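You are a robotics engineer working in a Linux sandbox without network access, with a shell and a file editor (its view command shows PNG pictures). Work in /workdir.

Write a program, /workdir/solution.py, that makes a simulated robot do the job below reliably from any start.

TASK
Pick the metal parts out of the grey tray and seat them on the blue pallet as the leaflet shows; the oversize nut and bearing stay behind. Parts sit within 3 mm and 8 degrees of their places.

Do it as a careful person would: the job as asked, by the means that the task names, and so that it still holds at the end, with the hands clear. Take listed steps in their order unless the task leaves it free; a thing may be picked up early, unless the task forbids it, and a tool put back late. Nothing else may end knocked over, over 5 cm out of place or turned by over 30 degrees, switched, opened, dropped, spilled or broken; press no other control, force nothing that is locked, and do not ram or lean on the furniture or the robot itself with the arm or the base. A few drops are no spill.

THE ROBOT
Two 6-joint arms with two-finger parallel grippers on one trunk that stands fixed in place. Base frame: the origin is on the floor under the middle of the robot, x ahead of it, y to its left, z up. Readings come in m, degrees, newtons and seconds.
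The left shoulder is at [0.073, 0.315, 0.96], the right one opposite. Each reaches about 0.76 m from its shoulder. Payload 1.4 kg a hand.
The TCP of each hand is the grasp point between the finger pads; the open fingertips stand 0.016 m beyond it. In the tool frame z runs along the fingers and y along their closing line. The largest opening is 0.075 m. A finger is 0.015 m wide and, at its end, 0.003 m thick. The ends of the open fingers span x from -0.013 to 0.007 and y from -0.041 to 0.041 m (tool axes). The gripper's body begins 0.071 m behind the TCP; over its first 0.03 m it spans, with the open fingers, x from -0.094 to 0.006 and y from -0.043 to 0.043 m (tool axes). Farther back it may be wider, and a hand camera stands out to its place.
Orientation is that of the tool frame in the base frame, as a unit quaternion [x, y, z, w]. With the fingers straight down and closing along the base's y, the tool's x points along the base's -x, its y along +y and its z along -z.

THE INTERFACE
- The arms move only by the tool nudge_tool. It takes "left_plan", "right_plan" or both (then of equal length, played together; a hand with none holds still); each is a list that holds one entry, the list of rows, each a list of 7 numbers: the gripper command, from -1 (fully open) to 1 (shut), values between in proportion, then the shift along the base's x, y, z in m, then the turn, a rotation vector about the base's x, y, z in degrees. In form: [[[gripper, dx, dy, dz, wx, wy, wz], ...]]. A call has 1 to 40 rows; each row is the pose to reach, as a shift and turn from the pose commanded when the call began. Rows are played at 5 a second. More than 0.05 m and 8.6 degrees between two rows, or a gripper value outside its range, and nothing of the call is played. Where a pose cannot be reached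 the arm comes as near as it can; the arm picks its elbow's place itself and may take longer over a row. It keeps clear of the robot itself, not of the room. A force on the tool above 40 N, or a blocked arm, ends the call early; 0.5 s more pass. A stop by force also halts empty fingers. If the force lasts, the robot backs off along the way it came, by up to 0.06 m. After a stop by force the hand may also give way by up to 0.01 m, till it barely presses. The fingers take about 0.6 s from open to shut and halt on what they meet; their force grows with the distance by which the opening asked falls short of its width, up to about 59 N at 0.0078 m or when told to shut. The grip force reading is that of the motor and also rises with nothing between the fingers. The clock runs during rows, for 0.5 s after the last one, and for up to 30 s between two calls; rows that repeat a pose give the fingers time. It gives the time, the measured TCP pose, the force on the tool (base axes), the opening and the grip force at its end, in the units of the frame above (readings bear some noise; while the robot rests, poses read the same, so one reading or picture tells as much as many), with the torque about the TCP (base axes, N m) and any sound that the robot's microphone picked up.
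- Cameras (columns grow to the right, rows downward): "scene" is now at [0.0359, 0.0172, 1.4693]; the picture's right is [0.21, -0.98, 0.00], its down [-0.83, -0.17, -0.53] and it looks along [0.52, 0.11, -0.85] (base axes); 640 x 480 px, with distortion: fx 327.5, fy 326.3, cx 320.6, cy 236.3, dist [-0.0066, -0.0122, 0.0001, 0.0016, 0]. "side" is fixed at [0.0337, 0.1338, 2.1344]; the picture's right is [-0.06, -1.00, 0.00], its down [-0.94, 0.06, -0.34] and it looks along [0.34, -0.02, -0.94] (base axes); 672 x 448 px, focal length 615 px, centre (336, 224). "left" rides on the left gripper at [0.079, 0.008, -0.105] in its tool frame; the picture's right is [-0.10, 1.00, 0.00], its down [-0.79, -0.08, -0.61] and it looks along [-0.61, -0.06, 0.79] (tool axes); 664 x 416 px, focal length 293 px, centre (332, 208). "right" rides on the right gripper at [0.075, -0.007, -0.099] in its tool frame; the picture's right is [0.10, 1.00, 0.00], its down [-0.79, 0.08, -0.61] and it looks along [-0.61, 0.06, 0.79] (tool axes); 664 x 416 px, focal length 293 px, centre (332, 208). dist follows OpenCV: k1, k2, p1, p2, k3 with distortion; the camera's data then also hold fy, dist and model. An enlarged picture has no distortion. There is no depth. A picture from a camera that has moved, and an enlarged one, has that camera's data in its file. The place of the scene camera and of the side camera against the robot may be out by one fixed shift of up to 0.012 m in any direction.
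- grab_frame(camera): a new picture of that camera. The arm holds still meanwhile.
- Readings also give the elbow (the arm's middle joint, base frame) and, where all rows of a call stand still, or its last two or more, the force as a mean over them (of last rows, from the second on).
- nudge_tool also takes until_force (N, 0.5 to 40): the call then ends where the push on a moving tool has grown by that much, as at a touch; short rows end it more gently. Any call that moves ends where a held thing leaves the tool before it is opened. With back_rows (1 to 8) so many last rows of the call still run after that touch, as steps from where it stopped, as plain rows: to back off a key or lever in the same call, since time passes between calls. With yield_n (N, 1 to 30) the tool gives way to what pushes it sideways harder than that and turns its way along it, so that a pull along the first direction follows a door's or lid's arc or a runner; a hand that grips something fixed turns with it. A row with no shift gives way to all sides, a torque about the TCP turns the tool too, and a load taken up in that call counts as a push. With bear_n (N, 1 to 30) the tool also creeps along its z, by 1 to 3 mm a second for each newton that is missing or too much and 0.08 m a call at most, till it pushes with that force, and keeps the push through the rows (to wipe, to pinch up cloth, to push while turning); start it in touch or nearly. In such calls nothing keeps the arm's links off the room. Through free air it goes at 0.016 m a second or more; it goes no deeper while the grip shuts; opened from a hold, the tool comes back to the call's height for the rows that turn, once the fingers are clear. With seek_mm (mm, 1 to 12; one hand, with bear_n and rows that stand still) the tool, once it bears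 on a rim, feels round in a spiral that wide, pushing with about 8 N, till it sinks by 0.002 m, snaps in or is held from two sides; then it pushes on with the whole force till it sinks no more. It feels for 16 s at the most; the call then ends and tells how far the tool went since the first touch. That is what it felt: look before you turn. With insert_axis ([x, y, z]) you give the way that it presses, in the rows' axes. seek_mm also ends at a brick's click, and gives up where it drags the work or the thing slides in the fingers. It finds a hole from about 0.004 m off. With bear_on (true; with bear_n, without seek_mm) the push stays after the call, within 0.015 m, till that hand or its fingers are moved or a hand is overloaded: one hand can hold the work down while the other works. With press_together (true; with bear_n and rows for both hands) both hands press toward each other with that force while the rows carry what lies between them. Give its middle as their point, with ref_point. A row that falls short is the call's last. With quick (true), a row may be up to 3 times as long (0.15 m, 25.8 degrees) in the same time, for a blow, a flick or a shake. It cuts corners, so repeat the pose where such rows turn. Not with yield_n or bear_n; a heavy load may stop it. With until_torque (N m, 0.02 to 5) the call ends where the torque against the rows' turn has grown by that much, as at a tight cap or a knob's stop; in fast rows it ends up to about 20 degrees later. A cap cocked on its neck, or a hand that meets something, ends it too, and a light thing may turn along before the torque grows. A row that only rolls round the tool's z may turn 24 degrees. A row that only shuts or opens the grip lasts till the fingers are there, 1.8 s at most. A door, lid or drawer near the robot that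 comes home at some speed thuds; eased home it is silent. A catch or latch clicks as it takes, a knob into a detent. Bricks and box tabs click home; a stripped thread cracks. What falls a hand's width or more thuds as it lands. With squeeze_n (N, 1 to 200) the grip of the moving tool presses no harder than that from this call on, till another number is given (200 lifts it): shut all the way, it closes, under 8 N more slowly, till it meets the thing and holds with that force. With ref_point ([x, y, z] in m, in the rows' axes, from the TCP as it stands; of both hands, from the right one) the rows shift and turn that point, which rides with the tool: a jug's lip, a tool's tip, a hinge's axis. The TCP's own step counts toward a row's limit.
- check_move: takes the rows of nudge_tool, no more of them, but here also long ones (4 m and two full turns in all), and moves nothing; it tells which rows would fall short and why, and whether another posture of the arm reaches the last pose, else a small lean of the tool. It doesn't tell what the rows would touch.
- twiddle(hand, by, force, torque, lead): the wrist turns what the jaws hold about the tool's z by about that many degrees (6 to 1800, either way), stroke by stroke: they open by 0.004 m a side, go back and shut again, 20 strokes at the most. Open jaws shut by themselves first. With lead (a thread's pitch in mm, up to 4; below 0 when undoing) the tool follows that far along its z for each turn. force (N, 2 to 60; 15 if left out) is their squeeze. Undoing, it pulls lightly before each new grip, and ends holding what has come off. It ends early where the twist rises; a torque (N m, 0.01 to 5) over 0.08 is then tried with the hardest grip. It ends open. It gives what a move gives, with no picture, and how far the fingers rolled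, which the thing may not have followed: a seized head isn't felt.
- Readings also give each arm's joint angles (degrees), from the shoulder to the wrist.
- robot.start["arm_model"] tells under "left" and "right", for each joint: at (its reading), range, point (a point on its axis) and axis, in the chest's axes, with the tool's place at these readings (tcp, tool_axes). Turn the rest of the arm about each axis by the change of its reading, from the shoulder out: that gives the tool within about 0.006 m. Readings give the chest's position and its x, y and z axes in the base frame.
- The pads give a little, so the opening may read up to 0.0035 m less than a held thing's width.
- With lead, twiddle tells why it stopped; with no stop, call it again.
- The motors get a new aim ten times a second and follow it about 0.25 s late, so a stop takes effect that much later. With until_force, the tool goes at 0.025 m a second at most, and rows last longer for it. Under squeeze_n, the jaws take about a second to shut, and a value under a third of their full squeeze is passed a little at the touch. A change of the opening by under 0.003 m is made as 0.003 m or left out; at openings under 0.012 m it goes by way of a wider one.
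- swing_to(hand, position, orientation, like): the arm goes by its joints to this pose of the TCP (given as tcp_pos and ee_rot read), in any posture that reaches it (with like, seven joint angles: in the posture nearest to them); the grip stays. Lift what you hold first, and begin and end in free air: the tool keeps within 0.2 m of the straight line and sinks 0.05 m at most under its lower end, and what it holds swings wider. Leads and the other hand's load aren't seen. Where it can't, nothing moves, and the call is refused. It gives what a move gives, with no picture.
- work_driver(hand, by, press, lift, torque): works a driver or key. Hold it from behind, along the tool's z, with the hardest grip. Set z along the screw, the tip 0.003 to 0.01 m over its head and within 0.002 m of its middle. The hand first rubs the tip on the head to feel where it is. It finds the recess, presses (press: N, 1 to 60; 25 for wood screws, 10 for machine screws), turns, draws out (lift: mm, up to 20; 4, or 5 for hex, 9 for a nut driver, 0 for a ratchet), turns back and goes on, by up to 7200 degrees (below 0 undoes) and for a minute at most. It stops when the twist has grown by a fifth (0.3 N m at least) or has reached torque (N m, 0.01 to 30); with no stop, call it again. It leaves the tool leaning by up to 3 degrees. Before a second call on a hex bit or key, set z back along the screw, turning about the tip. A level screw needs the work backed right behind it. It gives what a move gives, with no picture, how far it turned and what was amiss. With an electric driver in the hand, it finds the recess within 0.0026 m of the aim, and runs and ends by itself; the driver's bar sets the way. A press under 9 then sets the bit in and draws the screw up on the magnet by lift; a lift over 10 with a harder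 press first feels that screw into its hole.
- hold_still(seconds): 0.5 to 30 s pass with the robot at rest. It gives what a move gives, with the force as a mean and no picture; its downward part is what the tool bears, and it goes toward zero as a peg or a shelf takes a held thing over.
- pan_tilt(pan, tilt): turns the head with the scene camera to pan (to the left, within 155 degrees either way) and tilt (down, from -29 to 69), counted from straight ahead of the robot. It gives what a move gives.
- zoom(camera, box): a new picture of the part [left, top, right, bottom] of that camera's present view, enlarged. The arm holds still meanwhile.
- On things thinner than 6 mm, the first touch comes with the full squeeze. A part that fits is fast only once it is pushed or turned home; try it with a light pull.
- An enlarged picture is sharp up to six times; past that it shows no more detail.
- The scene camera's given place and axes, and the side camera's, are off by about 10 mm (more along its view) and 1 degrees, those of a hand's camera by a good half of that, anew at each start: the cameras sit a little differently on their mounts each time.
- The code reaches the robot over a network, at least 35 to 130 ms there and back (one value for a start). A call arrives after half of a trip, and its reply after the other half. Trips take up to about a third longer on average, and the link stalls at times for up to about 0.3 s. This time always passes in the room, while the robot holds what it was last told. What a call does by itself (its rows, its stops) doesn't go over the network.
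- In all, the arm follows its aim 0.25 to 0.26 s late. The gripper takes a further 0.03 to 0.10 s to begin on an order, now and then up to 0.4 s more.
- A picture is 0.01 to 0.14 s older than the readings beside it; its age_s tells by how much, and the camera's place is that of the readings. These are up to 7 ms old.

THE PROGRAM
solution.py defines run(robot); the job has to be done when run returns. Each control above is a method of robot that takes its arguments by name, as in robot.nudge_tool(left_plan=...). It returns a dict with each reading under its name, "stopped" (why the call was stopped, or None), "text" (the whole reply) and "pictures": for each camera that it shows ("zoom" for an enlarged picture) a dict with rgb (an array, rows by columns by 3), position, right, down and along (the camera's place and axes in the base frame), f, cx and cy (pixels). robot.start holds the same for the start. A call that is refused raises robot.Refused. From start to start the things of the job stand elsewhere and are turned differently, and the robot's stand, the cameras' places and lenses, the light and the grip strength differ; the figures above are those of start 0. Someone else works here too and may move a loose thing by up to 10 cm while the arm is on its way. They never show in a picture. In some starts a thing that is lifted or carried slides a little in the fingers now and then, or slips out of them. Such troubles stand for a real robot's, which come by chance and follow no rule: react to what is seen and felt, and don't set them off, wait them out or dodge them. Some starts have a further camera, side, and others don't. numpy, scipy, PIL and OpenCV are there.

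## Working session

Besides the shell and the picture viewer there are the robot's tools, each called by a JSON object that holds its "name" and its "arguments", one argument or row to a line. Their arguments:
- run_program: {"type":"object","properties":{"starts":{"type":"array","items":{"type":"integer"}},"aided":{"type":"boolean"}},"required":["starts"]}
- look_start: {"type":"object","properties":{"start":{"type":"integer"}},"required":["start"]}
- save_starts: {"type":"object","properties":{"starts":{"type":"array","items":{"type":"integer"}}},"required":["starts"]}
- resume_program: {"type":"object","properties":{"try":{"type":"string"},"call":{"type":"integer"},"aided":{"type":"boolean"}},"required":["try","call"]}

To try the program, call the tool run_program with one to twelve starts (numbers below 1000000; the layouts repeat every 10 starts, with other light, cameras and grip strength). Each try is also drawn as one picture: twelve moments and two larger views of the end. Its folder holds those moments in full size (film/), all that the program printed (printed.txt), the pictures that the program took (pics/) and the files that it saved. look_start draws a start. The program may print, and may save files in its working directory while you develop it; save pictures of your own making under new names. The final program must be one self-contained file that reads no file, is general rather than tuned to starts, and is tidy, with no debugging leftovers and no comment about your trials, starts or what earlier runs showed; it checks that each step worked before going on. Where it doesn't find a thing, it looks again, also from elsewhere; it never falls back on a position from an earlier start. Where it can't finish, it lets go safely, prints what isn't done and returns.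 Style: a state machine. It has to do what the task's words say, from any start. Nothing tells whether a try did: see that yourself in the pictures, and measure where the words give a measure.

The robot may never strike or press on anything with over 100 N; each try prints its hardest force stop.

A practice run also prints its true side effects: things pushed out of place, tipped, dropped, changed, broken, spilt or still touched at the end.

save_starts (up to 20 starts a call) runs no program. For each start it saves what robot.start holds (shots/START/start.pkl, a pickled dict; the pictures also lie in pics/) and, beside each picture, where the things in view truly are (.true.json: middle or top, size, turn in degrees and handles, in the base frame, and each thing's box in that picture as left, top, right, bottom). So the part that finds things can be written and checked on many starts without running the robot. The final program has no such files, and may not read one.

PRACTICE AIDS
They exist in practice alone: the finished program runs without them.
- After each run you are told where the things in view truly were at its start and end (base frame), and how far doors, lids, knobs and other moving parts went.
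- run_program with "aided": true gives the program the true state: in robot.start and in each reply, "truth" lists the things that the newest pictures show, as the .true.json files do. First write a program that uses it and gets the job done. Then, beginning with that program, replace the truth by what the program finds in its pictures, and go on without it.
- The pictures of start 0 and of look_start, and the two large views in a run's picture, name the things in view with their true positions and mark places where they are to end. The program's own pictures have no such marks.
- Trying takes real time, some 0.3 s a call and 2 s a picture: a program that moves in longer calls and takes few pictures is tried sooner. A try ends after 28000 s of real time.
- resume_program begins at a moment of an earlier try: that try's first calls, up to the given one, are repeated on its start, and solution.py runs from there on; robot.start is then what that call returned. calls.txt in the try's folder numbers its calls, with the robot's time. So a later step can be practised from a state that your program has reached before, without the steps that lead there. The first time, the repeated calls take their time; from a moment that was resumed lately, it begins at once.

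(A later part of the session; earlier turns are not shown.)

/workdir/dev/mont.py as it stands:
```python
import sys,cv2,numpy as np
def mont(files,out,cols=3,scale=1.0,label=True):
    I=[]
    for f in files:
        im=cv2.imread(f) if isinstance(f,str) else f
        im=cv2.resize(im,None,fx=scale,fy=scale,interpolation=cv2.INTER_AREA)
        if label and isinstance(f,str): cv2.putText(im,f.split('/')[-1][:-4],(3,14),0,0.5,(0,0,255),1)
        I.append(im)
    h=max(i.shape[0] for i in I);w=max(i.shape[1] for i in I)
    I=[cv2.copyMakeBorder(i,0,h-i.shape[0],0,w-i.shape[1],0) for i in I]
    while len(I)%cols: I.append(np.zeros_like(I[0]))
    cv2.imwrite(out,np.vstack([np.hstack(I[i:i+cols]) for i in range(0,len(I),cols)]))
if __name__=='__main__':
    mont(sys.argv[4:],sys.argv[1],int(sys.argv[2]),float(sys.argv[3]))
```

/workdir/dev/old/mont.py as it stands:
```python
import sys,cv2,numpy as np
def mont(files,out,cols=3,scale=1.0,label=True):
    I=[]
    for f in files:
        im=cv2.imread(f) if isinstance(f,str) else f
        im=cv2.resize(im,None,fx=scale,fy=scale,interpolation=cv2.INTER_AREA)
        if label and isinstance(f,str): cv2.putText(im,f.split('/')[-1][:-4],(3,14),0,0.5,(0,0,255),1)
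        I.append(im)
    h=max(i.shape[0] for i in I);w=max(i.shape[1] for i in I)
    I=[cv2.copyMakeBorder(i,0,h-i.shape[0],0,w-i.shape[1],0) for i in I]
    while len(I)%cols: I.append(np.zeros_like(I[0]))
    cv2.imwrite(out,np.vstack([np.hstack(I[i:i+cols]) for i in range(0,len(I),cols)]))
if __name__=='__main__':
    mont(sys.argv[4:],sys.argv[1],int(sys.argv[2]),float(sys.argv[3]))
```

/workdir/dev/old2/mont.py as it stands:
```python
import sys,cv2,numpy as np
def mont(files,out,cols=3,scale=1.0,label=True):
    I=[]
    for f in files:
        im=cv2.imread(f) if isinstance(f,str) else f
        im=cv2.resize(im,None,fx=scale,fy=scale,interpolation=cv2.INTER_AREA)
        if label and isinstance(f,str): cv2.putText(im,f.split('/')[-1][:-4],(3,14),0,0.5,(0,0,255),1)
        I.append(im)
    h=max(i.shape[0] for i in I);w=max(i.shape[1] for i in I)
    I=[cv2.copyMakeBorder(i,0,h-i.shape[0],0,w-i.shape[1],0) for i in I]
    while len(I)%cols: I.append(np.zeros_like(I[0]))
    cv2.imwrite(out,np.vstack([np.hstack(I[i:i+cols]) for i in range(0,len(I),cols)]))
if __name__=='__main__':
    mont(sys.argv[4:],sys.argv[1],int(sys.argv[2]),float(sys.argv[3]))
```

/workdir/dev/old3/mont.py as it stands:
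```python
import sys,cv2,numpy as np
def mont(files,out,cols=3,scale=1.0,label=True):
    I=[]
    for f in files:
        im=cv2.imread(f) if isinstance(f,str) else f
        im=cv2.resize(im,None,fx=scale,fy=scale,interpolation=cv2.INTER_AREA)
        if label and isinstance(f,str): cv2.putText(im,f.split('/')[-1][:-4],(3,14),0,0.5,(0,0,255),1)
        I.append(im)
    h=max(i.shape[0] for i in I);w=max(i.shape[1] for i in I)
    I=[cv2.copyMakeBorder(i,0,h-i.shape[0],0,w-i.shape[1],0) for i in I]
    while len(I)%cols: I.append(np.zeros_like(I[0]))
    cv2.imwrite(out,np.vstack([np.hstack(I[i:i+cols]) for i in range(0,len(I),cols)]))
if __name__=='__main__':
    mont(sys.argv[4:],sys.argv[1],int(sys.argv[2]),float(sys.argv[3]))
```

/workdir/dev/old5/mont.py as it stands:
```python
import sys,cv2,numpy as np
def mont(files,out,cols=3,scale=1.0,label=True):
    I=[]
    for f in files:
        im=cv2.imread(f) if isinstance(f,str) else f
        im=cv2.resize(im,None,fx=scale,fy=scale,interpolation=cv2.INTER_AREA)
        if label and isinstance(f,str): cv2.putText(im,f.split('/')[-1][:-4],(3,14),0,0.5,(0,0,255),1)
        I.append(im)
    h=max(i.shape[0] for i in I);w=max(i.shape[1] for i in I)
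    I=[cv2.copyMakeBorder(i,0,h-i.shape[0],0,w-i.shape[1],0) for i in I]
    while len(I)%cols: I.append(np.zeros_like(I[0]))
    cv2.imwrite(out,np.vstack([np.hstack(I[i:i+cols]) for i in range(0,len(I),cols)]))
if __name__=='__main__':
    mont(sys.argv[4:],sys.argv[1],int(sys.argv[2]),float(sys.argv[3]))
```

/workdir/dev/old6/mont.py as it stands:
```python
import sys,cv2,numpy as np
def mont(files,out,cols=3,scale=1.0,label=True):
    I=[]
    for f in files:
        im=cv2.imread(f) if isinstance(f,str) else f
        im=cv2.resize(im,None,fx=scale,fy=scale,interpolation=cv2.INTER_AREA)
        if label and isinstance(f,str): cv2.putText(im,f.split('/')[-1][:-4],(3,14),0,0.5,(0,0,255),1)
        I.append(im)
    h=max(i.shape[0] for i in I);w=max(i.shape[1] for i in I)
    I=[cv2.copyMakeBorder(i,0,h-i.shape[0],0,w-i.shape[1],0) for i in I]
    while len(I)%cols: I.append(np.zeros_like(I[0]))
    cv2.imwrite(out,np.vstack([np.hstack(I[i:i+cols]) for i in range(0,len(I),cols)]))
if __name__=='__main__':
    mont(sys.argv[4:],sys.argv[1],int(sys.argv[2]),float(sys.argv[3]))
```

{"name": "run_program", "arguments": {
  "starts": [56,57,58,59,60,61,62,63,64,65,66,67],
  "aided": true
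}}

```text
start 56: the program ran to its end; ended at 1078 s after 603 calls; force stops 0; side effects: none; picture: runs/026_start56/film.png
truly, at the start (base frame, m): kit pallet middle [0.506, -0.187, 0.761], turned -23.0 degrees; cap screw middle [0.479, 0.346, 0.812], turned 15.0 degrees; cap screw middle [0.502, 0.122, 0.812], turned -8.0 degrees; bronze bush middle [0.553, 0.368, 0.817], turned -83.0 degrees; bronze bush middle [0.499, 0.196, 0.817], turned -83.0 degrees; shaft collar middle [0.581, 0.11, 0.811], turned 117.0 degrees; shaft collar middle [0.425, 0.224, 0.811], turned -8.0 degrees; toothed pulley middle [0.484, 0.267, 0.817], turned -83.0 degrees; ball bearing middle [0.411, 0.289, 0.811], turned -83.0 degrees; steel nut middle [0.572, 0.239, 0.811], turned -69.0 degrees; steel nut middle [0.397, 0.352, 0.811], turned -42.0 degrees; parallel key middle [0.555, 0.298, 0.81], turned -21.0 degrees; parallel key middle [0.435, 0.1, 0.81], turned 21.0 degrees; oversize nut middle [0.418, 0.165, 0.813], turned -63.0 degrees; grey picking tray middle [0.486, 0.231, 0.799], turned 7.0 degrees; oversize bearing middle [0.566, 0.174, 0.811], turned -83.0 degrees
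truly, at the end (base frame, m): kit pallet middle [0.506, -0.187, 0.761], turned -23.0 degrees; cap screw middle [0.49, -0.122, 0.775], turned -13.0 degrees; cap screw middle [0.439, -0.1, 0.775], turned 10.0 degrees; bronze bush middle [0.612, -0.174, 0.777], turned -158.0 degrees; bronze bush middle [0.555, -0.149, 0.777], turned -25.0 degrees; shaft collar middle [0.418, -0.15, 0.772], turned 135.0 degrees; shaft collar middle [0.469, -0.172, 0.772], turned 98.0 degrees; toothed pulley middle [0.53, -0.198, 0.778], turned -56.0 degrees; ball bearing middle [0.592, -0.221, 0.767], turned -88.0 degrees; steel nut middle [0.395, -0.199, 0.766], turned -142.0 degrees; steel nut middle [0.443, -0.219, 0.766], turned 157.0 degrees; parallel key middle [0.566, -0.271, 0.767], turned -23.0 degrees; parallel key middle [0.502, -0.245, 0.767], turned -23.0 degrees
All twelve parts are seated.
real 1602 cpu 225

start 57: the program ran to its end; ended at 898 s after 510 calls; force stops 0; side effects: none; picture: runs/026_start57/film.png
truly, at the start (base frame, m): kit pallet middle [0.433, -0.335, 0.761], turned -11.0 degrees; cap screw middle [0.47, 0.166, 0.812], turned 6.0 degrees; cap screw middle [0.458, -0.06, 0.812], turned -16.0 degrees; bronze bush middle [0.546, 0.176, 0.817], turned -92.0 degrees; bronze bush middle [0.466, 0.015, 0.817], turned -92.0 degrees; shaft collar middle [0.535, -0.084, 0.811], turned 108.0 degrees; shaft collar middle [0.397, 0.053, 0.811], turned -17.0 degrees; toothed pulley middle [0.462, 0.087, 0.817], turned -92.0 degrees; ball bearing middle [0.393, 0.119, 0.811], turned -92.0 degrees; steel nut middle [0.545, 0.046, 0.811], turned -78.0 degrees; steel nut middle [0.39, 0.183, 0.811], turned -51.0 degrees; parallel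 key middle [0.537, 0.106, 0.81], turned -30.0 degrees; parallel key middle [0.389, -0.071, 0.81], turned 12.0 degrees; oversize nut middle [0.381, -0.004, 0.813], turned -72.0 degrees; oversize bearing middle [0.529, -0.017, 0.811], turned -92.0 degrees; grey picking tray middle [0.459, 0.051, 0.799], turned -2.0 degrees
truly, at the end (base frame, m): kit pallet middle [0.433, -0.335, 0.761], turned -11.0 degrees; cap screw middle [0.349, -0.263, 0.775], turned -30.0 degrees; cap screw middle [0.404, -0.274, 0.775], turned -23.0 degrees; bronze bush middle [0.533, -0.3, 0.777], turned -138.0 degrees; bronze bush middle [0.472, -0.288, 0.777], turned -6.0 degrees; shaft collar middle [0.393, -0.326, 0.772], turned -77.0 degrees; shaft collar middle [0.338, -0.316, 0.772], turned -123.0 degrees; toothed pulley middle [0.458, -0.34, 0.778], turned -149.0 degrees; ball bearing middle [0.524, -0.35, 0.767], turned -87.0 degrees; steel nut middle [0.326, -0.369, 0.766], turned 169.0 degrees; steel nut middle [0.377, -0.379, 0.766], turned -11.0 degrees; parallel key middle [0.508, -0.405, 0.767], turned -11.0 degrees; parallel key middle [0.44, -0.391, 0.767], turned -11.0 degrees
All twelve parts are seated.
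real 1447 cpu 190

start 58: the program ran to its end; ended at 1406 s after 784 calls; force stops 0; side effects: none; picture: runs/026_start58/film.png
truly, at the start (base frame, m): kit pallet middle [0.459, -0.278, 0.761], turned 152.0 degrees; cap screw middle [0.448, 0.31, 0.812], turned 9.0 degrees; cap screw middle [0.447, 0.084, 0.812], turned -14.0 degrees; bronze bush middle [0.523, 0.324, 0.817], turned -89.0 degrees; bronze bush middle [0.451, 0.159, 0.817], turned -89.0 degrees; shaft collar middle [0.524, 0.064, 0.811], turned 111.0 degrees; shaft collar middle [0.381, 0.195, 0.811], turned -14.0 degrees; toothed pulley middle [0.444, 0.231, 0.817], turned -89.0 degrees; ball bearing middle [0.374, 0.261, 0.811], turned -89.0 degrees; steel nut middle [0.529, 0.194, 0.811], turned -75.0 degrees; steel nut middle [0.367, 0.325, 0.811], turned -48.0 degrees; parallel key middle [0.518, 0.254, 0.81], turned -27.0 degrees; parallel key middle [0.378, 0.071, 0.81], turned 15.0 degrees; oversize nut middle [0.367, 0.137, 0.813], turned -69.0 degrees; oversize bearing middle [0.515, 0.13, 0.811], turned -89.0 degrees; grey picking tray middle [0.443, 0.195, 0.799], turned 1.0 degrees
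truly, at the end (base frame, m): kit pallet middle [0.459, -0.278, 0.761], turned 152.0 degrees; cap screw middle [0.519, -0.371, 0.775], turned 89.0 degrees; cap screw middle [0.36, -0.109, 0.748], turned 139.0 degrees; bronze bush middle [0.407, -0.312, 0.777], turned -108.0 degrees; bronze bush middle [0.352, -0.283, 0.777], turned -88.0 degrees; shaft collar middle [0.494, -0.297, 0.772], turned 101.0 degrees; shaft collar middle [0.544, -0.324, 0.772], turned -156.0 degrees; toothed pulley middle [0.436, -0.266, 0.778], turned 126.0 degrees; ball bearing middle [0.377, -0.237, 0.767], turned -55.0 degrees; steel nut middle [0.525, -0.252, 0.766], turned -28.0 degrees; steel nut middle [0.571, -0.276, 0.766], turned 32.0 degrees; parallel key middle [0.407, -0.19, 0.767], turned -28.0 degrees; parallel key middle [0.468, -0.222, 0.767], turned -28.0 degrees; oversize nut middle [0.367, 0.137, 0.813], turned -69.0 degrees; grey picking tray middle [0.443, 0.195, 0.799], turned 1.0 degrees
Trying once more: screw
Not seated: screw
real 2036 cpu 333

start 59: the program ran to its end; ended at 1167 s after 606 calls; force stops 0; side effects: none; picture: runs/026_start59/film.png
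truly, at the start (base frame, m): kit pallet middle [0.432, -0.32, 0.761], turned 145.0 degrees; cap screw middle [0.43, 0.218, 0.812], turned 6.0 degrees; cap screw middle [0.417, -0.008, 0.812], turned -17.0 degrees; bronze bush middle [0.505, 0.228, 0.817], turned -92.0 degrees; bronze bush middle [0.425, 0.067, 0.817], turned -92.0 degrees; shaft collar middle [0.493, -0.032, 0.811], turned 108.0 degrees; shaft collar middle [0.357, 0.106, 0.811], turned -17.0 degrees; toothed pulley middle [0.422, 0.139, 0.817], turned -92.0 degrees; ball bearing middle [0.353, 0.172, 0.811], turned -92.0 degrees; steel nut middle [0.504, 0.098, 0.811], turned -78.0 degrees; steel nut middle [0.35, 0.236, 0.811], turned -51.0 degrees; parallel key middle [0.497, 0.158, 0.81], turned -30.0 degrees; parallel key middle [0.348, -0.018, 0.81], turned 12.0 degrees; oversize nut middle [0.34, 0.048, 0.813], turned -72.0 degrees; grey picking tray middle [0.418, 0.103, 0.799], turned -2.0 degrees; oversize bearing middle [0.488, 0.034, 0.811], turned -92.0 degrees
truly, at the end (base frame, m): kit pallet middle [0.432, -0.32, 0.761], turned 145.0 degrees; cap screw middle [0.434, -0.387, 0.775], turned 51.0 degrees; cap screw middle [0.48, -0.419, 0.775], turned -31.0 degrees; bronze bush middle [0.325, -0.312, 0.777], turned -29.0 degrees; bronze bush middle [0.376, -0.347, 0.777], turned -73.0 degrees; shaft collar middle [0.464, -0.343, 0.772], turned -21.0 degrees; shaft collar middle [0.51, -0.374, 0.772], turned -28.0 degrees; toothed pulley middle [0.41, -0.305, 0.778], turned -135.0 degrees; ball bearing middle [0.355, -0.269, 0.767], turned -99.0 degrees; steel nut middle [0.543, -0.331, 0.766], turned -95.0 degrees; steel nut middle [0.5, -0.301, 0.766], turned 25.0 degrees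; parallel key middle [0.39, -0.226, 0.767], turned -35.0 degrees; parallel key middle [0.448, -0.266, 0.767], turned -35.0 degrees
All twelve parts are seated.
real 1709 cpu 242

start 60: the program ran to its end; ended at 1462 s after 783 calls; force stops 0; side effects: none; picture: runs/026_start60/film.png
truly, at the start (base frame, m): kit pallet middle [0.513, -0.117, 0.761], turned -43.0 degrees; cap screw middle [0.521, 0.417, 0.812], turned 16.0 degrees; cap screw middle [0.548, 0.193, 0.812], turned -7.0 degrees; bronze bush middle [0.594, 0.44, 0.817], turned -82.0 degrees; bronze bush middle [0.543, 0.267, 0.817], turned -82.0 degrees; shaft collar middle [0.627, 0.182, 0.811], turned 118.0 degrees; shaft collar middle [0.469, 0.294, 0.811], turned -7.0 degrees; toothed pulley middle [0.527, 0.338, 0.817], turned -82.0 degrees; ball bearing middle [0.454, 0.358, 0.811], turned -82.0 degrees; steel nut middle [0.615, 0.312, 0.811], turned -68.0 degrees; steel nut middle [0.439, 0.421, 0.811], turned -41.0 degrees; parallel key middle [0.597, 0.37, 0.81], turned -20.0 degrees; parallel key middle [0.481, 0.17, 0.81], turned 22.0 degrees; oversize nut middle [0.462, 0.234, 0.813], turned -62.0 degrees; grey picking tray middle [0.53, 0.302, 0.799], turned 8.0 degrees; oversize bearing middle [0.61, 0.246, 0.811], turned -82.0 degrees
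truly, at the end (base frame, m): kit pallet middle [0.513, -0.117, 0.761], turned -43.0 degrees; cap screw middle [0.48, -0.012, 0.775], turned -2.0 degrees; cap screw middle [0.52, -0.05, 0.775], turned 22.0 degrees; bronze bush middle [0.572, -0.098, 0.777], turned -150.0 degrees; bronze bush middle [0.617, -0.14, 0.777], turned 50.0 degrees; shaft collar middle [0.484, -0.09, 0.772], turned 128.0 degrees; shaft collar middle [0.443, -0.051, 0.772], turned 134.0 degrees; toothed pulley middle [0.532, -0.134, 0.778], turned 95.0 degrees; ball bearing middle [0.581, -0.178, 0.767], turned -74.0 degrees; steel nut middle [0.442, -0.125, 0.766], turned -102.0 degrees; steel nut middle [0.404, -0.09, 0.766], turned -163.0 degrees; parallel key middle [0.54, -0.216, 0.767], turned -43.0 degrees; parallel key middle [0.489, -0.169, 0.767], turned -43.0 degrees; oversize nut middle [0.462, 0.234, 0.813], turned -62.0 degrees; grey picking tray middle [0.53, 0.302, 0.799], turned 8.0 degrees
All twelve parts are seated.
real 1951 cpu 294

start 61: the program ran to its end; ended at 988 s after 536 calls; force stops 0; side effects: none; picture: runs/026_start61/film.png
truly, at the start (base frame, m): kit pallet middle [0.451, -0.28, 0.761], turned -18.0 degrees; cap screw middle [0.406, 0.221, 0.812], turned 14.0 degrees; cap screw middle [0.43, -0.003, 0.812], turned -7.0 degrees; bronze bush middle [0.479, 0.243, 0.817], turned -83.0 degrees; bronze bush middle [0.425, 0.071, 0.817], turned -83.0 degrees; shaft collar middle [0.509, -0.015, 0.811], turned 117.0 degrees; shaft collar middle [0.352, 0.099, 0.811], turned -8.0 degrees; toothed pulley middle [0.411, 0.142, 0.817], turned -83.0 degrees; ball bearing middle [0.338, 0.163, 0.811], turned -83.0 degrees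; steel nut middle [0.499, 0.115, 0.811], turned -69.0 degrees; steel nut middle [0.324, 0.226, 0.811], turned -42.0 degrees; parallel key middle [0.481, 0.173, 0.81], turned -21.0 degrees; parallel key middle [0.363, -0.025, 0.81], turned 21.0 degrees; oversize nut middle [0.345, 0.039, 0.813], turned -63.0 degrees; grey picking tray middle [0.413, 0.106, 0.799], turned 7.0 degrees; oversize bearing middle [0.493, 0.05, 0.811], turned -83.0 degrees
truly, at the end (base frame, m): kit pallet middle [0.451, -0.28, 0.761], turned -18.0 degrees; cap screw middle [0.43, -0.217, 0.775], turned -6.0 degrees; cap screw middle [0.376, -0.199, 0.775], turned 2.0 degrees; bronze bush middle [0.555, -0.256, 0.777], turned -48.0 degrees; bronze bush middle [0.496, -0.237, 0.777], turned -76.0 degrees; shaft collar middle [0.413, -0.267, 0.772], turned 147.0 degrees; shaft collar middle [0.359, -0.251, 0.772], turned -4.0 degrees; toothed pulley middle [0.476, -0.288, 0.778], turned -136.0 degrees; ball bearing middle [0.54, -0.306, 0.767], turned -95.0 degrees; steel nut middle [0.391, -0.318, 0.766], turned -138.0 degrees; steel nut middle [0.341, -0.302, 0.766], turned 42.0 degrees; parallel key middle [0.519, -0.359, 0.767], turned -18.0 degrees; parallel key middle [0.451, -0.337, 0.767], turned -17.0 degrees
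All twelve parts are seated.
real 1463 cpu 204

start 62: the program ran to its end; ended at 1054 s after 577 calls; force stops 0; side effects: none; picture: runs/026_start62/film.png
truly, at the start (base frame, m): kit pallet middle [0.468, -0.264, 0.761], turned 64.0 degrees; cap screw middle [0.491, 0.262, 0.812], turned 9.0 degrees; cap screw middle [0.489, 0.036, 0.812], turned -14.0 degrees; bronze bush middle [0.566, 0.275, 0.817], turned -89.0 degrees; bronze bush middle [0.494, 0.111, 0.817], turned -89.0 degrees; shaft collar middle [0.567, 0.015, 0.811], turned 111.0 degrees; shaft collar middle [0.423, 0.146, 0.811], turned -14.0 degrees; toothed pulley middle [0.487, 0.183, 0.817], turned -89.0 degrees; ball bearing middle [0.417, 0.212, 0.811], turned -89.0 degrees; steel nut middle [0.571, 0.145, 0.811], turned -75.0 degrees; steel nut middle [0.41, 0.276, 0.811], turned -48.0 degrees; parallel key middle [0.561, 0.205, 0.81], turned -27.0 degrees; parallel key middle [0.421, 0.022, 0.81], turned 15.0 degrees; oversize nut middle [0.41, 0.088, 0.813], turned -69.0 degrees; oversize bearing middle [0.558, 0.081, 0.811], turned -89.0 degrees; grey picking tray middle [0.485, 0.147, 0.799], turned 1.0 degrees
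truly, at the end (base frame, m): kit pallet middle [0.468, -0.264, 0.761], turned 64.0 degrees; cap screw middle [0.378, -0.327, 0.775], turned 15.0 degrees; cap screw middle [0.402, -0.276, 0.775], turned -69.0 degrees; bronze bush middle [0.46, -0.158, 0.777], turned -176.0 degrees; bronze bush middle [0.433, -0.213, 0.777], turned -114.0 degrees; shaft collar middle [0.451, -0.299, 0.772], turned 93.0 degrees; shaft collar middle [0.427, -0.35, 0.772], turned -99.0 degrees; toothed pulley middle [0.48, -0.241, 0.778], turned 128.0 degrees; ball bearing middle [0.507, -0.18, 0.767], turned 106.0 degrees; steel nut middle [0.497, -0.329, 0.766], turned -175.0 degrees; steel nut middle [0.474, -0.375, 0.766], turned -116.0 degrees; parallel key middle [0.555, -0.209, 0.767], turned 64.0 degrees; parallel key middle [0.525, -0.271, 0.767], turned 64.0 degrees
All twelve parts are seated.
real 1566 cpu 220

start 63: the program ran to its end; ended at 937 s after 515 calls; force stops 0; side effects: none; picture: runs/026_start63/film.png
truly, at the start (base frame, m): kit pallet middle [0.433, -0.393, 0.761], turned 93.0 degrees; cap screw middle [0.474, 0.161, 0.812], turned 9.0 degrees; cap screw middle [0.472, -0.065, 0.812], turned -14.0 degrees; bronze bush middle [0.549, 0.174, 0.817], turned -90.0 degrees; bronze bush middle [0.477, 0.01, 0.817], turned -90.0 degrees; shaft collar middle [0.549, -0.086, 0.811], turned 110.0 degrees; shaft collar middle [0.406, 0.045, 0.811], turned -15.0 degrees; toothed pulley middle [0.47, 0.082, 0.817], turned -90.0 degrees; ball bearing middle [0.4, 0.111, 0.811], turned -90.0 degrees; steel nut middle [0.554, 0.044, 0.811], turned -76.0 degrees; steel nut middle [0.393, 0.175, 0.811], turned -49.0 degrees; parallel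 key middle [0.544, 0.104, 0.81], turned -28.0 degrees; parallel key middle [0.403, -0.079, 0.81], turned 14.0 degrees; oversize nut middle [0.393, -0.013, 0.813], turned -70.0 degrees; oversize bearing middle [0.541, -0.02, 0.811], turned -90.0 degrees; grey picking tray middle [0.468, 0.046, 0.799], turned 0.0 degrees
truly, at the end (base frame, m): kit pallet middle [0.433, -0.393, 0.761], turned 93.0 degrees; cap screw middle [0.384, -0.492, 0.775], turned 75.0 degrees; cap screw middle [0.382, -0.436, 0.775], turned 23.0 degrees; bronze bush middle [0.374, -0.304, 0.777], turned 139.0 degrees; bronze bush middle [0.377, -0.366, 0.777], turned 112.0 degrees; shaft collar middle [0.435, -0.433, 0.772], turned -67.0 degrees; shaft collar middle [0.438, -0.489, 0.772], turned -20.0 degrees; toothed pulley middle [0.431, -0.367, 0.778], turned -158.0 degrees; ball bearing middle [0.426, -0.301, 0.767], turned 10.0 degrees; steel nut middle [0.493, -0.488, 0.766], turned -147.0 degrees; steel nut middle [0.49, -0.436, 0.766], turned -87.0 degrees; parallel key middle [0.482, -0.302, 0.767], turned 93.0 degrees; parallel key middle [0.486, -0.371, 0.767], turned -87.0 degrees
All twelve parts are seated.
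real 1396 cpu 187

start 64: the program ran to its end; ended at 1156 s after 647 calls; force stops 0; side effects: none; picture: runs/026_start64/film.png
truly, at the start (base frame, m): kit pallet middle [0.517, -0.282, 0.761], turned 170.0 degrees; cap screw middle [0.533, 0.283, 0.812], turned 4.0 degrees; cap screw middle [0.513, 0.058, 0.812], turned -18.0 degrees; bronze bush middle [0.609, 0.29, 0.817], turned -94.0 degrees; bronze bush middle [0.523, 0.132, 0.817], turned -94.0 degrees; shaft collar middle [0.588, 0.031, 0.811], turned 106.0 degrees; shaft collar middle [0.456, 0.173, 0.811], turned -19.0 degrees; toothed pulley middle [0.522, 0.204, 0.817], turned -94.0 degrees; ball bearing middle [0.455, 0.239, 0.811], turned -94.0 degrees; steel nut middle [0.603, 0.16, 0.811], turned -80.0 degrees; steel nut middle [0.453, 0.303, 0.811], turned -53.0 degrees; parallel key middle [0.598, 0.221, 0.81], turned -32.0 degrees; parallel key middle [0.443, 0.049, 0.81], turned 10.0 degrees; oversize nut middle [0.438, 0.116, 0.813], turned -74.0 degrees; oversize bearing middle [0.585, 0.097, 0.811], turned -94.0 degrees; grey picking tray middle [0.518, 0.168, 0.799], turned -4.0 degrees
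truly, at the end (base frame, m): kit pallet middle [0.517, -0.282, 0.761], turned 170.0 degrees; cap screw middle [0.603, -0.351, 0.775], turned 75.0 degrees; cap screw middle [0.548, -0.341, 0.775], turned 51.0 degrees; bronze bush middle [0.417, -0.32, 0.777], turned -149.0 degrees; bronze bush middle [0.478, -0.33, 0.777], turned -133.0 degrees; shaft collar middle [0.557, -0.288, 0.772], turned 171.0 degrees; shaft collar middle [0.611, -0.298, 0.772], turned 33.0 degrees; toothed pulley middle [0.491, -0.278, 0.778], turned -146.0 degrees; ball bearing middle [0.426, -0.268, 0.767], turned 179.0 degrees; steel nut middle [0.572, -0.236, 0.766], turned -130.0 degrees; steel nut middle [0.623, -0.245, 0.766], turned 170.0 degrees; parallel key middle [0.439, -0.213, 0.767], turned -9.0 degrees; parallel key middle [0.508, -0.225, 0.767], turned -10.0 degrees
All twelve parts are seated.
real 1682 cpu 222

start 65: the program ran to its end; ended at 988 s after 543 calls; force stops 0; side effects: none; picture: runs/026_start65/film.png
truly, at the start (base frame, m): kit pallet middle [0.419, -0.241, 0.761], turned -160.0 degrees; cap screw middle [0.374, 0.344, 0.812], turned 10.0 degrees; cap screw middle [0.375, 0.118, 0.812], turned -13.0 degrees; bronze bush middle [0.448, 0.359, 0.817], turned -89.0 degrees; bronze bush middle [0.378, 0.193, 0.817], turned -89.0 degrees; shaft collar middle [0.452, 0.099, 0.811], turned 111.0 degrees; shaft collar middle [0.307, 0.228, 0.811], turned -14.0 degrees; toothed pulley middle [0.37, 0.265, 0.817], turned -89.0 degrees; ball bearing middle [0.3, 0.294, 0.811], turned -89.0 degrees; steel nut middle [0.455, 0.229, 0.811], turned -75.0 degrees; steel nut middle [0.292, 0.357, 0.811], turned -48.0 degrees; parallel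 key middle [0.444, 0.289, 0.81], turned -27.0 degrees; parallel key middle [0.306, 0.104, 0.81], turned 15.0 degrees; oversize nut middle [0.295, 0.169, 0.813], turned -69.0 degrees; oversize bearing middle [0.443, 0.165, 0.811], turned -89.0 degrees; grey picking tray middle [0.369, 0.229, 0.799], turned 1.0 degrees
truly, at the end (base frame, m): kit pallet middle [0.419, -0.241, 0.761], turned -160.0 degrees; cap screw middle [0.529, -0.258, 0.775], turned -14.0 degrees; cap screw middle [0.476, -0.277, 0.775], turned -21.0 degrees; bronze bush middle [0.352, -0.324, 0.777], turned 165.0 degrees; bronze bush middle [0.411, -0.302, 0.777], turned -146.0 degrees; shaft collar middle [0.457, -0.227, 0.772], turned 21.0 degrees; shaft collar middle [0.51, -0.207, 0.772], turned -109.0 degrees; toothed pulley middle [0.395, -0.25, 0.778], turned -154.0 degrees; ball bearing middle [0.335, -0.274, 0.767], turned 143.0 degrees; steel nut middle [0.444, -0.174, 0.766], turned -100.0 degrees; steel nut middle [0.493, -0.156, 0.766], turned -40.0 degrees; parallel key middle [0.319, -0.221, 0.767], turned 20.0 degrees; parallel key middle [0.383, -0.197, 0.767], turned 20.0 degrees; grey picking tray middle [0.369, 0.229, 0.799], turned 1.0 degrees; oversize nut middle [0.295, 0.17, 0.813], turned -69.0 degrees
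All twelve parts are seated.
real 1485 cpu 213

start 66: the program ran to its end; ended at 1286 s after 710 calls; force stops 0; side effects: none; picture: runs/026_start66/film.png
truly, at the start (base frame, m): kit pallet middle [0.506, -0.187, 0.761], turned -23.0 degrees; cap screw middle [0.479, 0.346, 0.812], turned 15.0 degrees; cap screw middle [0.502, 0.122, 0.812], turned -8.0 degrees; bronze bush middle [0.553, 0.368, 0.817], turned -83.0 degrees; bronze bush middle [0.499, 0.196, 0.817], turned -83.0 degrees; shaft collar middle [0.581, 0.11, 0.811], turned 117.0 degrees; shaft collar middle [0.425, 0.224, 0.811], turned -8.0 degrees; toothed pulley middle [0.484, 0.267, 0.817], turned -83.0 degrees; ball bearing middle [0.411, 0.289, 0.811], turned -83.0 degrees; steel nut middle [0.572, 0.239, 0.811], turned -69.0 degrees; steel nut middle [0.397, 0.352, 0.811], turned -42.0 degrees; parallel key middle [0.555, 0.298, 0.81], turned -21.0 degrees; parallel key middle [0.435, 0.1, 0.81], turned 21.0 degrees; oversize nut middle [0.418, 0.165, 0.813], turned -63.0 degrees; oversize bearing middle [0.566, 0.174, 0.811], turned -83.0 degrees; grey picking tray middle [0.486, 0.231, 0.799], turned 7.0 degrees
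truly, at the end (base frame, m): kit pallet middle [0.506, -0.187, 0.761], turned -23.0 degrees; cap screw middle [0.49, -0.121, 0.775], turned 126.0 degrees; cap screw middle [0.439, -0.1, 0.775], turned 12.0 degrees; bronze bush middle [0.612, -0.173, 0.777], turned -174.0 degrees; bronze bush middle [0.555, -0.149, 0.777], turned -9.0 degrees; shaft collar middle [0.418, -0.149, 0.772], turned 136.0 degrees; shaft collar middle [0.469, -0.172, 0.772], turned -10.0 degrees; toothed pulley middle [0.53, -0.197, 0.778], turned -151.0 degrees; ball bearing middle [0.592, -0.221, 0.767], turned 153.0 degrees; steel nut middle [0.395, -0.199, 0.766], turned -82.0 degrees; steel nut middle [0.443, -0.219, 0.766], turned -143.0 degrees; parallel key middle [0.566, -0.271, 0.767], turned -23.0 degrees; parallel key middle [0.502, -0.245, 0.767], turned -23.0 degrees
All twelve parts are seated.
real 1776 cpu 273

start 67: the program ran to its end; ended at 893 s after 476 calls; force stops 0; side effects: none; picture: runs/026_start67/film.png
truly, at the start (base frame, m): kit pallet middle [0.433, -0.335, 0.761], turned -11.0 degrees; cap screw middle [0.47, 0.166, 0.812], turned 6.0 degrees; cap screw middle [0.458, -0.06, 0.812], turned -16.0 degrees; bronze bush middle [0.546, 0.176, 0.817], turned -92.0 degrees; bronze bush middle [0.466, 0.015, 0.817], turned -92.0 degrees; shaft collar middle [0.535, -0.084, 0.811], turned 108.0 degrees; shaft collar middle [0.397, 0.053, 0.811], turned -17.0 degrees; toothed pulley middle [0.462, 0.087, 0.817], turned -92.0 degrees; ball bearing middle [0.393, 0.119, 0.811], turned -92.0 degrees; steel nut middle [0.545, 0.046, 0.811], turned -78.0 degrees; steel nut middle [0.39, 0.183, 0.811], turned -51.0 degrees; parallel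 key middle [0.537, 0.106, 0.81], turned -30.0 degrees; parallel key middle [0.389, -0.071, 0.81], turned 12.0 degrees; oversize nut middle [0.381, -0.004, 0.813], turned -72.0 degrees; oversize bearing middle [0.529, -0.017, 0.811], turned -92.0 degrees; grey picking tray middle [0.459, 0.051, 0.799], turned -2.0 degrees
truly, at the end (base frame, m): kit pallet middle [0.433, -0.335, 0.761], turned -11.0 degrees; cap screw middle [0.349, -0.263, 0.775], turned -29.0 degrees; cap screw middle [0.404, -0.274, 0.775], turned -7.0 degrees; bronze bush middle [0.534, -0.3, 0.777], turned -52.0 degrees; bronze bush middle [0.473, -0.288, 0.777], turned 119.0 degrees; shaft collar middle [0.393, -0.327, 0.772], turned -79.0 degrees; shaft collar middle [0.338, -0.317, 0.772], turned -12.0 degrees; toothed pulley middle [0.458, -0.34, 0.778], turned -153.0 degrees; ball bearing middle [0.523, -0.351, 0.767], turned -99.0 degrees; steel nut middle [0.326, -0.369, 0.766], turned 169.0 degrees; steel nut middle [0.378, -0.378, 0.766], turned -131.0 degrees; parallel key middle [0.509, -0.405, 0.767], turned -11.0 degrees; parallel key middle [0.439, -0.391, 0.767], turned -11.0 degrees
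All twelve parts are seated.
real 1345 cpu 182
```

```bash
cd /workdir/dev; python judge.py '026_*' | cut -c1-150; python lg.py 026_start58 0 260 | cut -c1-420
```

```text
026_start56 calls 603 OK [] [] All twelve parts are seated. real 1602 cpu 225
026_start57 calls 510 OK [] [] All twelve parts are seated. real 1447 cpu 190
026_start58 calls 784 BAD ['screw 57mm z-0 t0'] [] Trying once more: screw Not seated: screw real 2036 cpu 333
026_start59 calls 606 OK [] [] All twelve parts are seated. real 1709 cpu 242
026_start60 calls 783 OK [] [] All twelve parts are seated. real 1951 cpu 294
026_start61 calls 536 OK [] [] All twelve parts are seated. real 1463 cpu 204
026_start62 calls 577 OK [] [] All twelve parts are seated. real 1566 cpu 220
026_start63 calls 515 OK [] [] All twelve parts are seated. real 1396 cpu 187
026_start64 calls 647 OK [] [] All twelve parts are seated. real 1682 cpu 222
026_start65 calls 543 OK [] [] All twelve parts are seated. real 1485 cpu 213
026_start66 calls 710 OK [] [] All twelve parts are seated. real 1776 cpu 273
026_start67 calls 476 OK [] [] All twelve parts are seated. real 1345 cpu 182
== 026_start58
|calibrate| P.87[-21 -4 23 3 -5 -1] P.88 P.90 |ROUTE LACKS 0.6| P.89 P.91[-6 4 -2 -1 -0 -0] P.91 P.91 P.90[-15 -5 30 0 4 0] P.95[-2 3 9 -1 1 0] P.90 P.88[-5 -1 1 -0 -1 0] P.87 P.91 P.91 P.90 
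75 screw L7.0 a90 t3 j-55 @0.42,0.34,0.83 P.82 T.79 . g16.5 > L6.9 a90 t3 j-65 @0.33,-0.08,0.77 P.82 d-1 
98 screw R3.9 a-50 t36 j-17 @0.33,-0.08,0.77 P.69 T.37 ... g16.5 > R2.7 a-50 t-50 j67 seat H.94 P.80 H.97 P.83 m[-0 1 -5] .. i-0 
127 screw L7.2 a-90 t-3 j-89 @0.41,0.06,0.83 P.82 T.64 . g16.5 > L7.0 a-90 t-3 j82 @0.36,-0.09,0.77 P.96 d-3 
151 screw R3.8 a-50 t36 j2 @0.36,-0.09,0.77 P.78 T.20 
160 screw R5.3 a-50 t36 j1 @0.36,-0.09,0.77 P.77 T.22 
169 screw R5.1 a-54 t31 j2 @0.36,-0.09,0.77 P.80 T.20 
178 screw R5.3 a-50 t36 j2 @0.36,-0.09,0.77 P.74 T.20 
187 screw R6.0 a-54 t31 j2 @0.36,-0.09,0.77 P.79 T.20 
196 screw R5.3 a-54 t31 j2 @0.37,-0.10,0.77 P.79 T.19 
205 screw R5.9 a-54 t31 j1 @0.36,-0.09,0.77 P.77 T.18[-13 -7 0] 
214 screw R5.4 a-50 t36 j2 @0.37,-0.09,0.77 P.80 T.20 
223 screw R5.2 a-54 t31 j2 @0.37,-0.09,0.77 P.79 T.20 
232 screw R6.1 a-54 t31 j2 @0.36,-0.09,0.77 P.78 T.18[-14 -8 0] 
241 screw R5.8 a-50 t36 j2 @0.37,-0.10,0.77 P.79 T.23 
250 screw R6.8 a-50 t36 j2 @0.37,-0.09,0.77 P.78 T.19 
259 screw R5.8 a-50 t36 j2 @0.36,-0.09,0.77
```

```bash
cd /workdir/dev && for r in ../runs/026_*; do [ ${r##*/} = 026_start58 ] && continue; echo "== ${r##*/}: $(grep -E 'stopped|reach|sound|LOST|ROUTE|SETTLE|FAULT|NONE|search|swept|sits|still|let_go|look_round|make_room|locate|on top' $r/log.txt | tr -s ' ' | cut -c1-60 | tr '\n' ';')"; done | cut -c1-900
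```

```text
== 026_start56: 31 ROUTE LACKS 0.6;196 still pulley 0.18 0.01;473 SETTLE False [-0.1 -1.5 3.1 -1. -0.2 -0.1];562 SETTLE False [ 0.2 0.5 -3.1 1.6 0.2 -0. ];
== 026_start57: 
== 026_start59: 154 still pulley 0.19 0.47;432 NONE;447 SETTLE False [ 0.2 1.2 -2.7 1.4 0.1 -0.2];
== 026_start60: 205 [stopped] stopped in row 4 (right hand): the held thing ;205 LOST bush 0.0 [378.5 3.2 881.3];210 SETTLE True [-0.3 0.2 -0.1 -0. -0.1 -0.2];216 swept table ('bush', 100) 0.4 [422.8 13.3 757.7];232 SETTLE False [ 0.2 1. -3.2 2. 0. 0. ];286 swept table ('bush', 100) 0.41 [422.8 13.3 757.7];302 swept table ('bush', 100) 0.55 [422.8 13.3 757.7];318 swept table ('bush', 100) 0.52 [422.2 13.9 757.7];341 swept tray ('bush', 100) 0.49 [557.2 183.7 821.7];361 swept tray ('bush', 100) 0.46 [530.1 260.5 821.7];381 swept tray ('bush', 100) 0.52 [555.9 207.8 821.7];401 swept tray ('bush', 100) 0.52 [526.5 279.6 821.7];
== 026_start61: 
== 026_start62: 
== 026_start63: 230 SETTLE False [-0.1 1.5 -3.5 1.6 0.3 0. ];
== 026_start64: 
== 026_start65: 35 ROUTE LACKS 0.6;451 SETTLE False [-0.2 1.4 -3. 1. -0.2 -0.2];
== 026_start66: 89 SETTLE False [ 0.2 1. -2.5 1.2 0.1 0.1];660 SETTLE False [ 0.2 0.4 -3.3 1.6 0.3 -0. ];
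== 026_start67: 
```

```bash
cd /workdir/dev && ls ../runs/026_start58 | grep take_screw | head -8; cd ../runs/026_start58; python /workdir/dev/mont.py /tmp/a.jpg 2 1 $(ls n*take_screw* | sed -n '2p;4p;5p;6p')
```

```text
n0078_take_screw.jpg
n0101_take_screw.jpg
n0131_take_screw.jpg
n0154_take_screw.jpg
n0163_take_screw.jpg
n0172_take_screw.jpg
n0181_take_screw.jpg
n0190_take_screw.jpg
```

View /tmp/a.jpg

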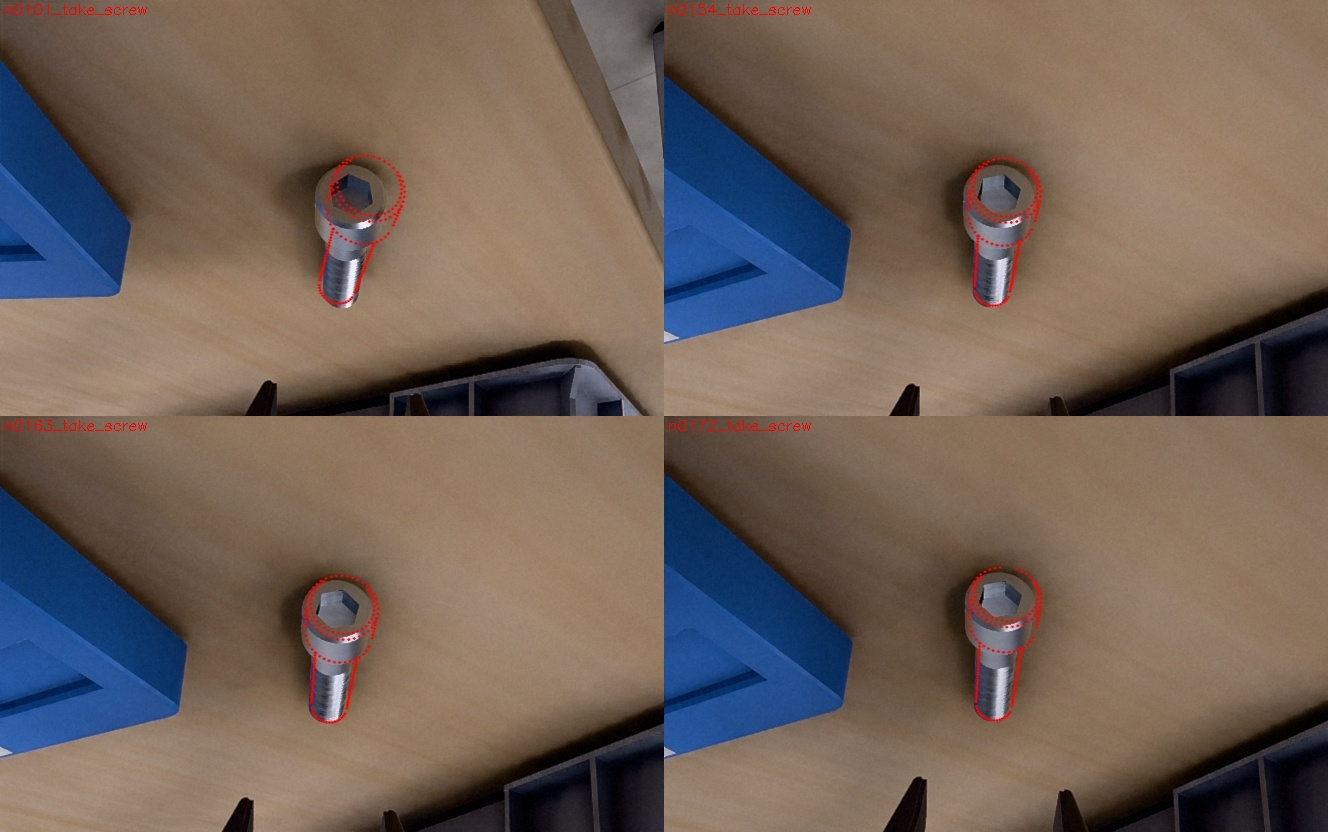

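```bash
cd /workdir/dev && export OMP_NUM_THREADS=1 && sed -n 120,293p vis.py
```

```text
def stadium(long, wide, count):
    arc, out = circle(wide / 2, 2 * count)
    arc = arc + np.sign(out[:, :1]) * X * (long - wide) / 2
    run = np.linspace(-1, 1, count)[:, None] * X * (long - wide) / 2
    return (np.vstack([arc, run + Y * wide / 2, run - Y * wide / 2]),
            np.vstack([out, np.tile(Y, (count, 1)), np.tile(-Y, (count, 1))]))


def flanks(eye, radius, low, high, count):
    """The two outlines of an upright cylinder, seen from eye."""
    spread = math.acos(min(1.0, radius / max(math.hypot(eye[0], eye[1]), 1e-6)))
    turn = math.atan2(eye[1], eye[0]) + np.repeat([spread, -spread], count)
    out = np.stack([np.cos(turn), np.sin(turn), 0 * turn], 1)
    return radius * out + np.tile(np.linspace(low, high, count), 2)[:, None] * Z, out


def facing(points, normals, eye):
    return (unit(eye - points) * unit(normals)).sum(-1)


def behind_cylinder(points, eye, base, radius, height):
    """Which points an upright cylinder hides from eye."""
    start, run = points - base, eye - points
    rise = np.where(np.abs(run[:, 2]) < 1e-9, 1e-9, run[:, 2])
    ends = np.clip(np.sort(np.stack([-start[:, 2] / rise, (height - start[:, 2]) / rise]), 0), 0, 1)
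    step = np.clip(-(start[:, :2] * run[:, :2]).sum(1) / ((run[:, :2] ** 2).sum(1) + 1e-12), *ends)
    return (ends[1] > ends[0]) & (np.linalg.norm(start[:, :2] + step[:, None] * run[:, :2], axis=1) < radius)


def response(change, look):
    """How strongly a colour change, from the inner to the outer side, has the expected look."""
    light = change.mean(-1)
    blue = change[..., 2] - change[..., 0]
    look = look.reshape(look.shape + (1,) * (light.ndim - 1))
    return np.select([look == ANY, look == BRIGHT_IN, look == DARK_IN, look == BLUE_IN],
                     [np.sqrt((change ** 2).mean(-1)), -light, light, -0.7 * blue], 0.7 * blue)


def projected(view, frame, edges):
    """The edge points in the room and in the picture, and their outward normals in the picture."""
    points = apply(frame, edges.points)
    pixels = view.pixels(points)
    run = unit(view.pixels(points + 1e-4 * edges.along @ frame[:3, :3].T) - pixels)
    normals = run[:, ::-1] * [1, -1]
    outward = view.pixels(points + 1e-4 * edges.out @ frame[:3, :3].T) - pixels
    return points, pixels, normals * np.where((normals * outward).sum(1) < 0, -1, 1)[:, None]


def edges_in_sight(model, view, frame):
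    edges = model.edges(apply(inv(frame), view.frame[:3, 3]))
    points = apply(frame, edges.points)
    edges.seen = edges.seen & (view.inside(points)[:, 2] > 0.03) & ~view.hides(points)
    return edges


def find_edges(view, frame, edges, reach):
    """Searches across each model edge, by reach (m), for the picture's edge."""
    points, pixels, normals = projected(view, frame, edges)
    index = np.flatnonzero(edges.seen & view.holds(pixels, 4))
    if not len(index):
        return index, np.zeros((0, 2)), np.zeros((0, 2)), np.zeros(0)
    pixels, normals = pixels[index], normals[index]
    extent = np.clip(reach * view.scale(points[index]), 1.8, 40)
    half = int(np.ceil(extent.max())) + 2
    steps = np.arange(-half, half + 1.0)
    line = pixels[:, None] + steps[:, None] * normals[:, None]
    side = (normals[:, ::-1] * [1.2, -1.2])[:, None]
    profile = sum(view.sample(line + k * side) for k in (-1, 0, 1)) / 3
    levels = profile.mean(1, keepdims=True) + 0.004
    boost = np.where(edges.look[index, None, None] == ANY, (levels.max(-1, keepdims=True) / levels) ** (1 - 1 / GAMMA), 1)
    power = response((profile[:, 2:] - profile[:, :-2]) * boost, edges.look[index])
    steps = steps[2:-2]
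    middle = power[:, 1:-1]
    peak = (middle >= power[:, :-2]) & (middle >= power[:, 2:]) & (middle > 0)
    peak &= (np.abs(steps) <= extent[:, None]) & view.holds(line[:, 2:-2], 1)
    level = cv2.blur(profile.max(-1), (5, 1))[:, 2:-2]
    contrast = np.maximum(middle, 0) / (GAMMA * (level + 0.004) ** (1 - 1 / GAMMA))
    merit = peak * np.sqrt(contrast) * np.exp(-0.7 * (steps / extent[:, None]) ** 2)
    best, rows = merit.argmax(1), np.arange(len(index))
    before, top, after = (power[rows, best + k] for k in range(3))
    offset = steps[best] + np.clip(0.5 * (after - before) / np.maximum(2 * top - before - after, 1e-6), -0.5, 0.5)
    strength = np.clip((contrast[rows, best] - 0.015) / 0.06, 0, 1) * (merit[rows, best] > 0)
    return index, pixels + offset[:, None] * normals, normals, strength


class Fit:
    """A fitted pose, the share and the count of its edge points that were found, and its covariance."""

    def __init__(self, frame, share=0.0, count=0, covariance=None):
        self.frame, self.share, self.count, self.covariance = frame, share, count, covariance


def fit_edges(model, view, frame, covariance, reaches, prior=None):
    """Moves a model's pose until its edges lie on those of the picture, searching ever less far (reaches, mm).

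    covariance: how far the pose may lie from the prior, along and about the model's axes.
    """
    prior = frame if prior is None else prior
    stiffness = np.linalg.inv(covariance)
    result = Fit(frame)
    for reach in np.array(reaches) * MM:
        edges = edges_in_sight(model, view, frame)
        index, pixels, normals, strength = find_edges(view, frame, edges, reach)
        if (strength > 0).sum() < 6:
            return Fit(frame)
        points, weight, targets = edges.points[index], edges.weight[index], view.rays(pixels)[:, :2]
        for _ in range(4):
            inside = view.inside(apply(frame, points))
            depth = inside[:, 2]
            flat = inside[:, :2] / depth[:, None]
            miss = ((flat - targets) * normals).sum(1) * depth
            pull = np.c_[normals, -(normals * flat).sum(1)] @ view.frame[:3, :3].T @ frame[:3, :3]
            rows = np.c_[pull, np.cross(points, pull)]
            noise = np.hypot(0.5 * depth / view.focal[0], 0.12 * MM)
            width = np.maximum(noise * 1.5, reach * 0.3)
            trust = strength * weight / (1 + (miss / width) ** 2) ** 2 / np.maximum(noise, reach * 0.2) ** 2 / 3
            information = rows.T @ (rows * trust[:, None]) + stiffness
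            slope = rows.T @ (trust * miss) + stiffness @ step_between(prior, frame)
            frame = moved(frame, -np.linalg.solve(information, slope))
        good = strength * (np.abs(miss) < 2.5 * noise)
        result = Fit(frame, (good * weight).sum() / weight.sum(), good.sum(), np.linalg.inv(information))
    return result


def rank(model, view, frames, blur):
    """Scores many poses, all like the middle one, by the contrast across the model's edges, blurred by blur (m)."""
    frame = frames[len(frames) // 2]
    edges = edges_in_sight(model, view, frame)
    index = np.flatnonzero(edges.seen)
    index = index[::max(1, len(index) // 150)]
    if not len(index):
        return np.zeros(len(frames))
    normals = projected(view, frame, edges)[2][index]
    sigma = max(0.7, round(2 * blur * view.scale(frame[:3, 3])) / 2)
    pixels = np.clip(view.pixels(apply(frames, edges.points[index])), -100, 2000)
    inner, outer = (view.sample(pixels + k * sigma * normals, sigma) ** (1 / GAMMA) for k in (-1, 1))
    contrast = response((outer - inner).transpose(1, 0, 2), edges.look[index]).T
    return (np.tanh(np.maximum(contrast, 0) / 0.15) * view.holds(pixels) * edges.weight[index]).mean(1)


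def distinct(frames, scores, count, apart, radius):
    """The best poses that differ by more than apart, judged at the origin and at radius from it."""
    marks = apply(frames, radius * np.array([0 * X, X, Z]))
    scores, chosen = scores.copy(), []
    while len(chosen) < count and scores.max() > 0:
        best = scores.argmax()
        chosen.append(frames[best])
        scores[length(marks - marks[best]).max(1) < apart] = 0
    return chosen


def search(model, view, frame, centre, reach, step, turns=(0.0,), count=1):
    """The likeliest poses of a thing shifted over its ground and turned about centre."""
    shifts = pose(shift=grid(span(reach, step), span(reach, step), [0]) + centre)
    frames = [shifts @ pose(rot(turn * Z)) @ pose(shift=-centre) @ frame for turn in turns]
    scores = [rank(model, view, group, step / 2) for group in frames]
    return distinct(np.concatenate(frames), np.concatenate(scores), count, 2.2 * step, 0.02)


def spread(up, slide, sink, turn, tip):
    """The covariance of a pose: across and along the direction up (in its own frame), about it and off it."""
    upward = np.outer(up, up)
    covariance = np.zeros((6, 6))
    covariance[:3, :3] = slide ** 2 * (np.eye(3) - upward) + sink ** 2 * upward
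    covariance[3:, 3:] = tip ** 2 * (np.eye(3) - upward) + turn ** 2 * upward
    return covariance


def hinged(pivot, spreads):
    """The covariance of a pose that is unsure by these spreads along and about the axes of pivot, a frame inside it."""
    lever = np.kron(np.eye(2), pivot[:3, :3])
    lever[:3, 3:] = np.cross(np.eye(3), pivot[:3, 3]) @ pivot[:3, :3]
    return lever @ np.diag(np.square(spreads)) @ lever.T
```

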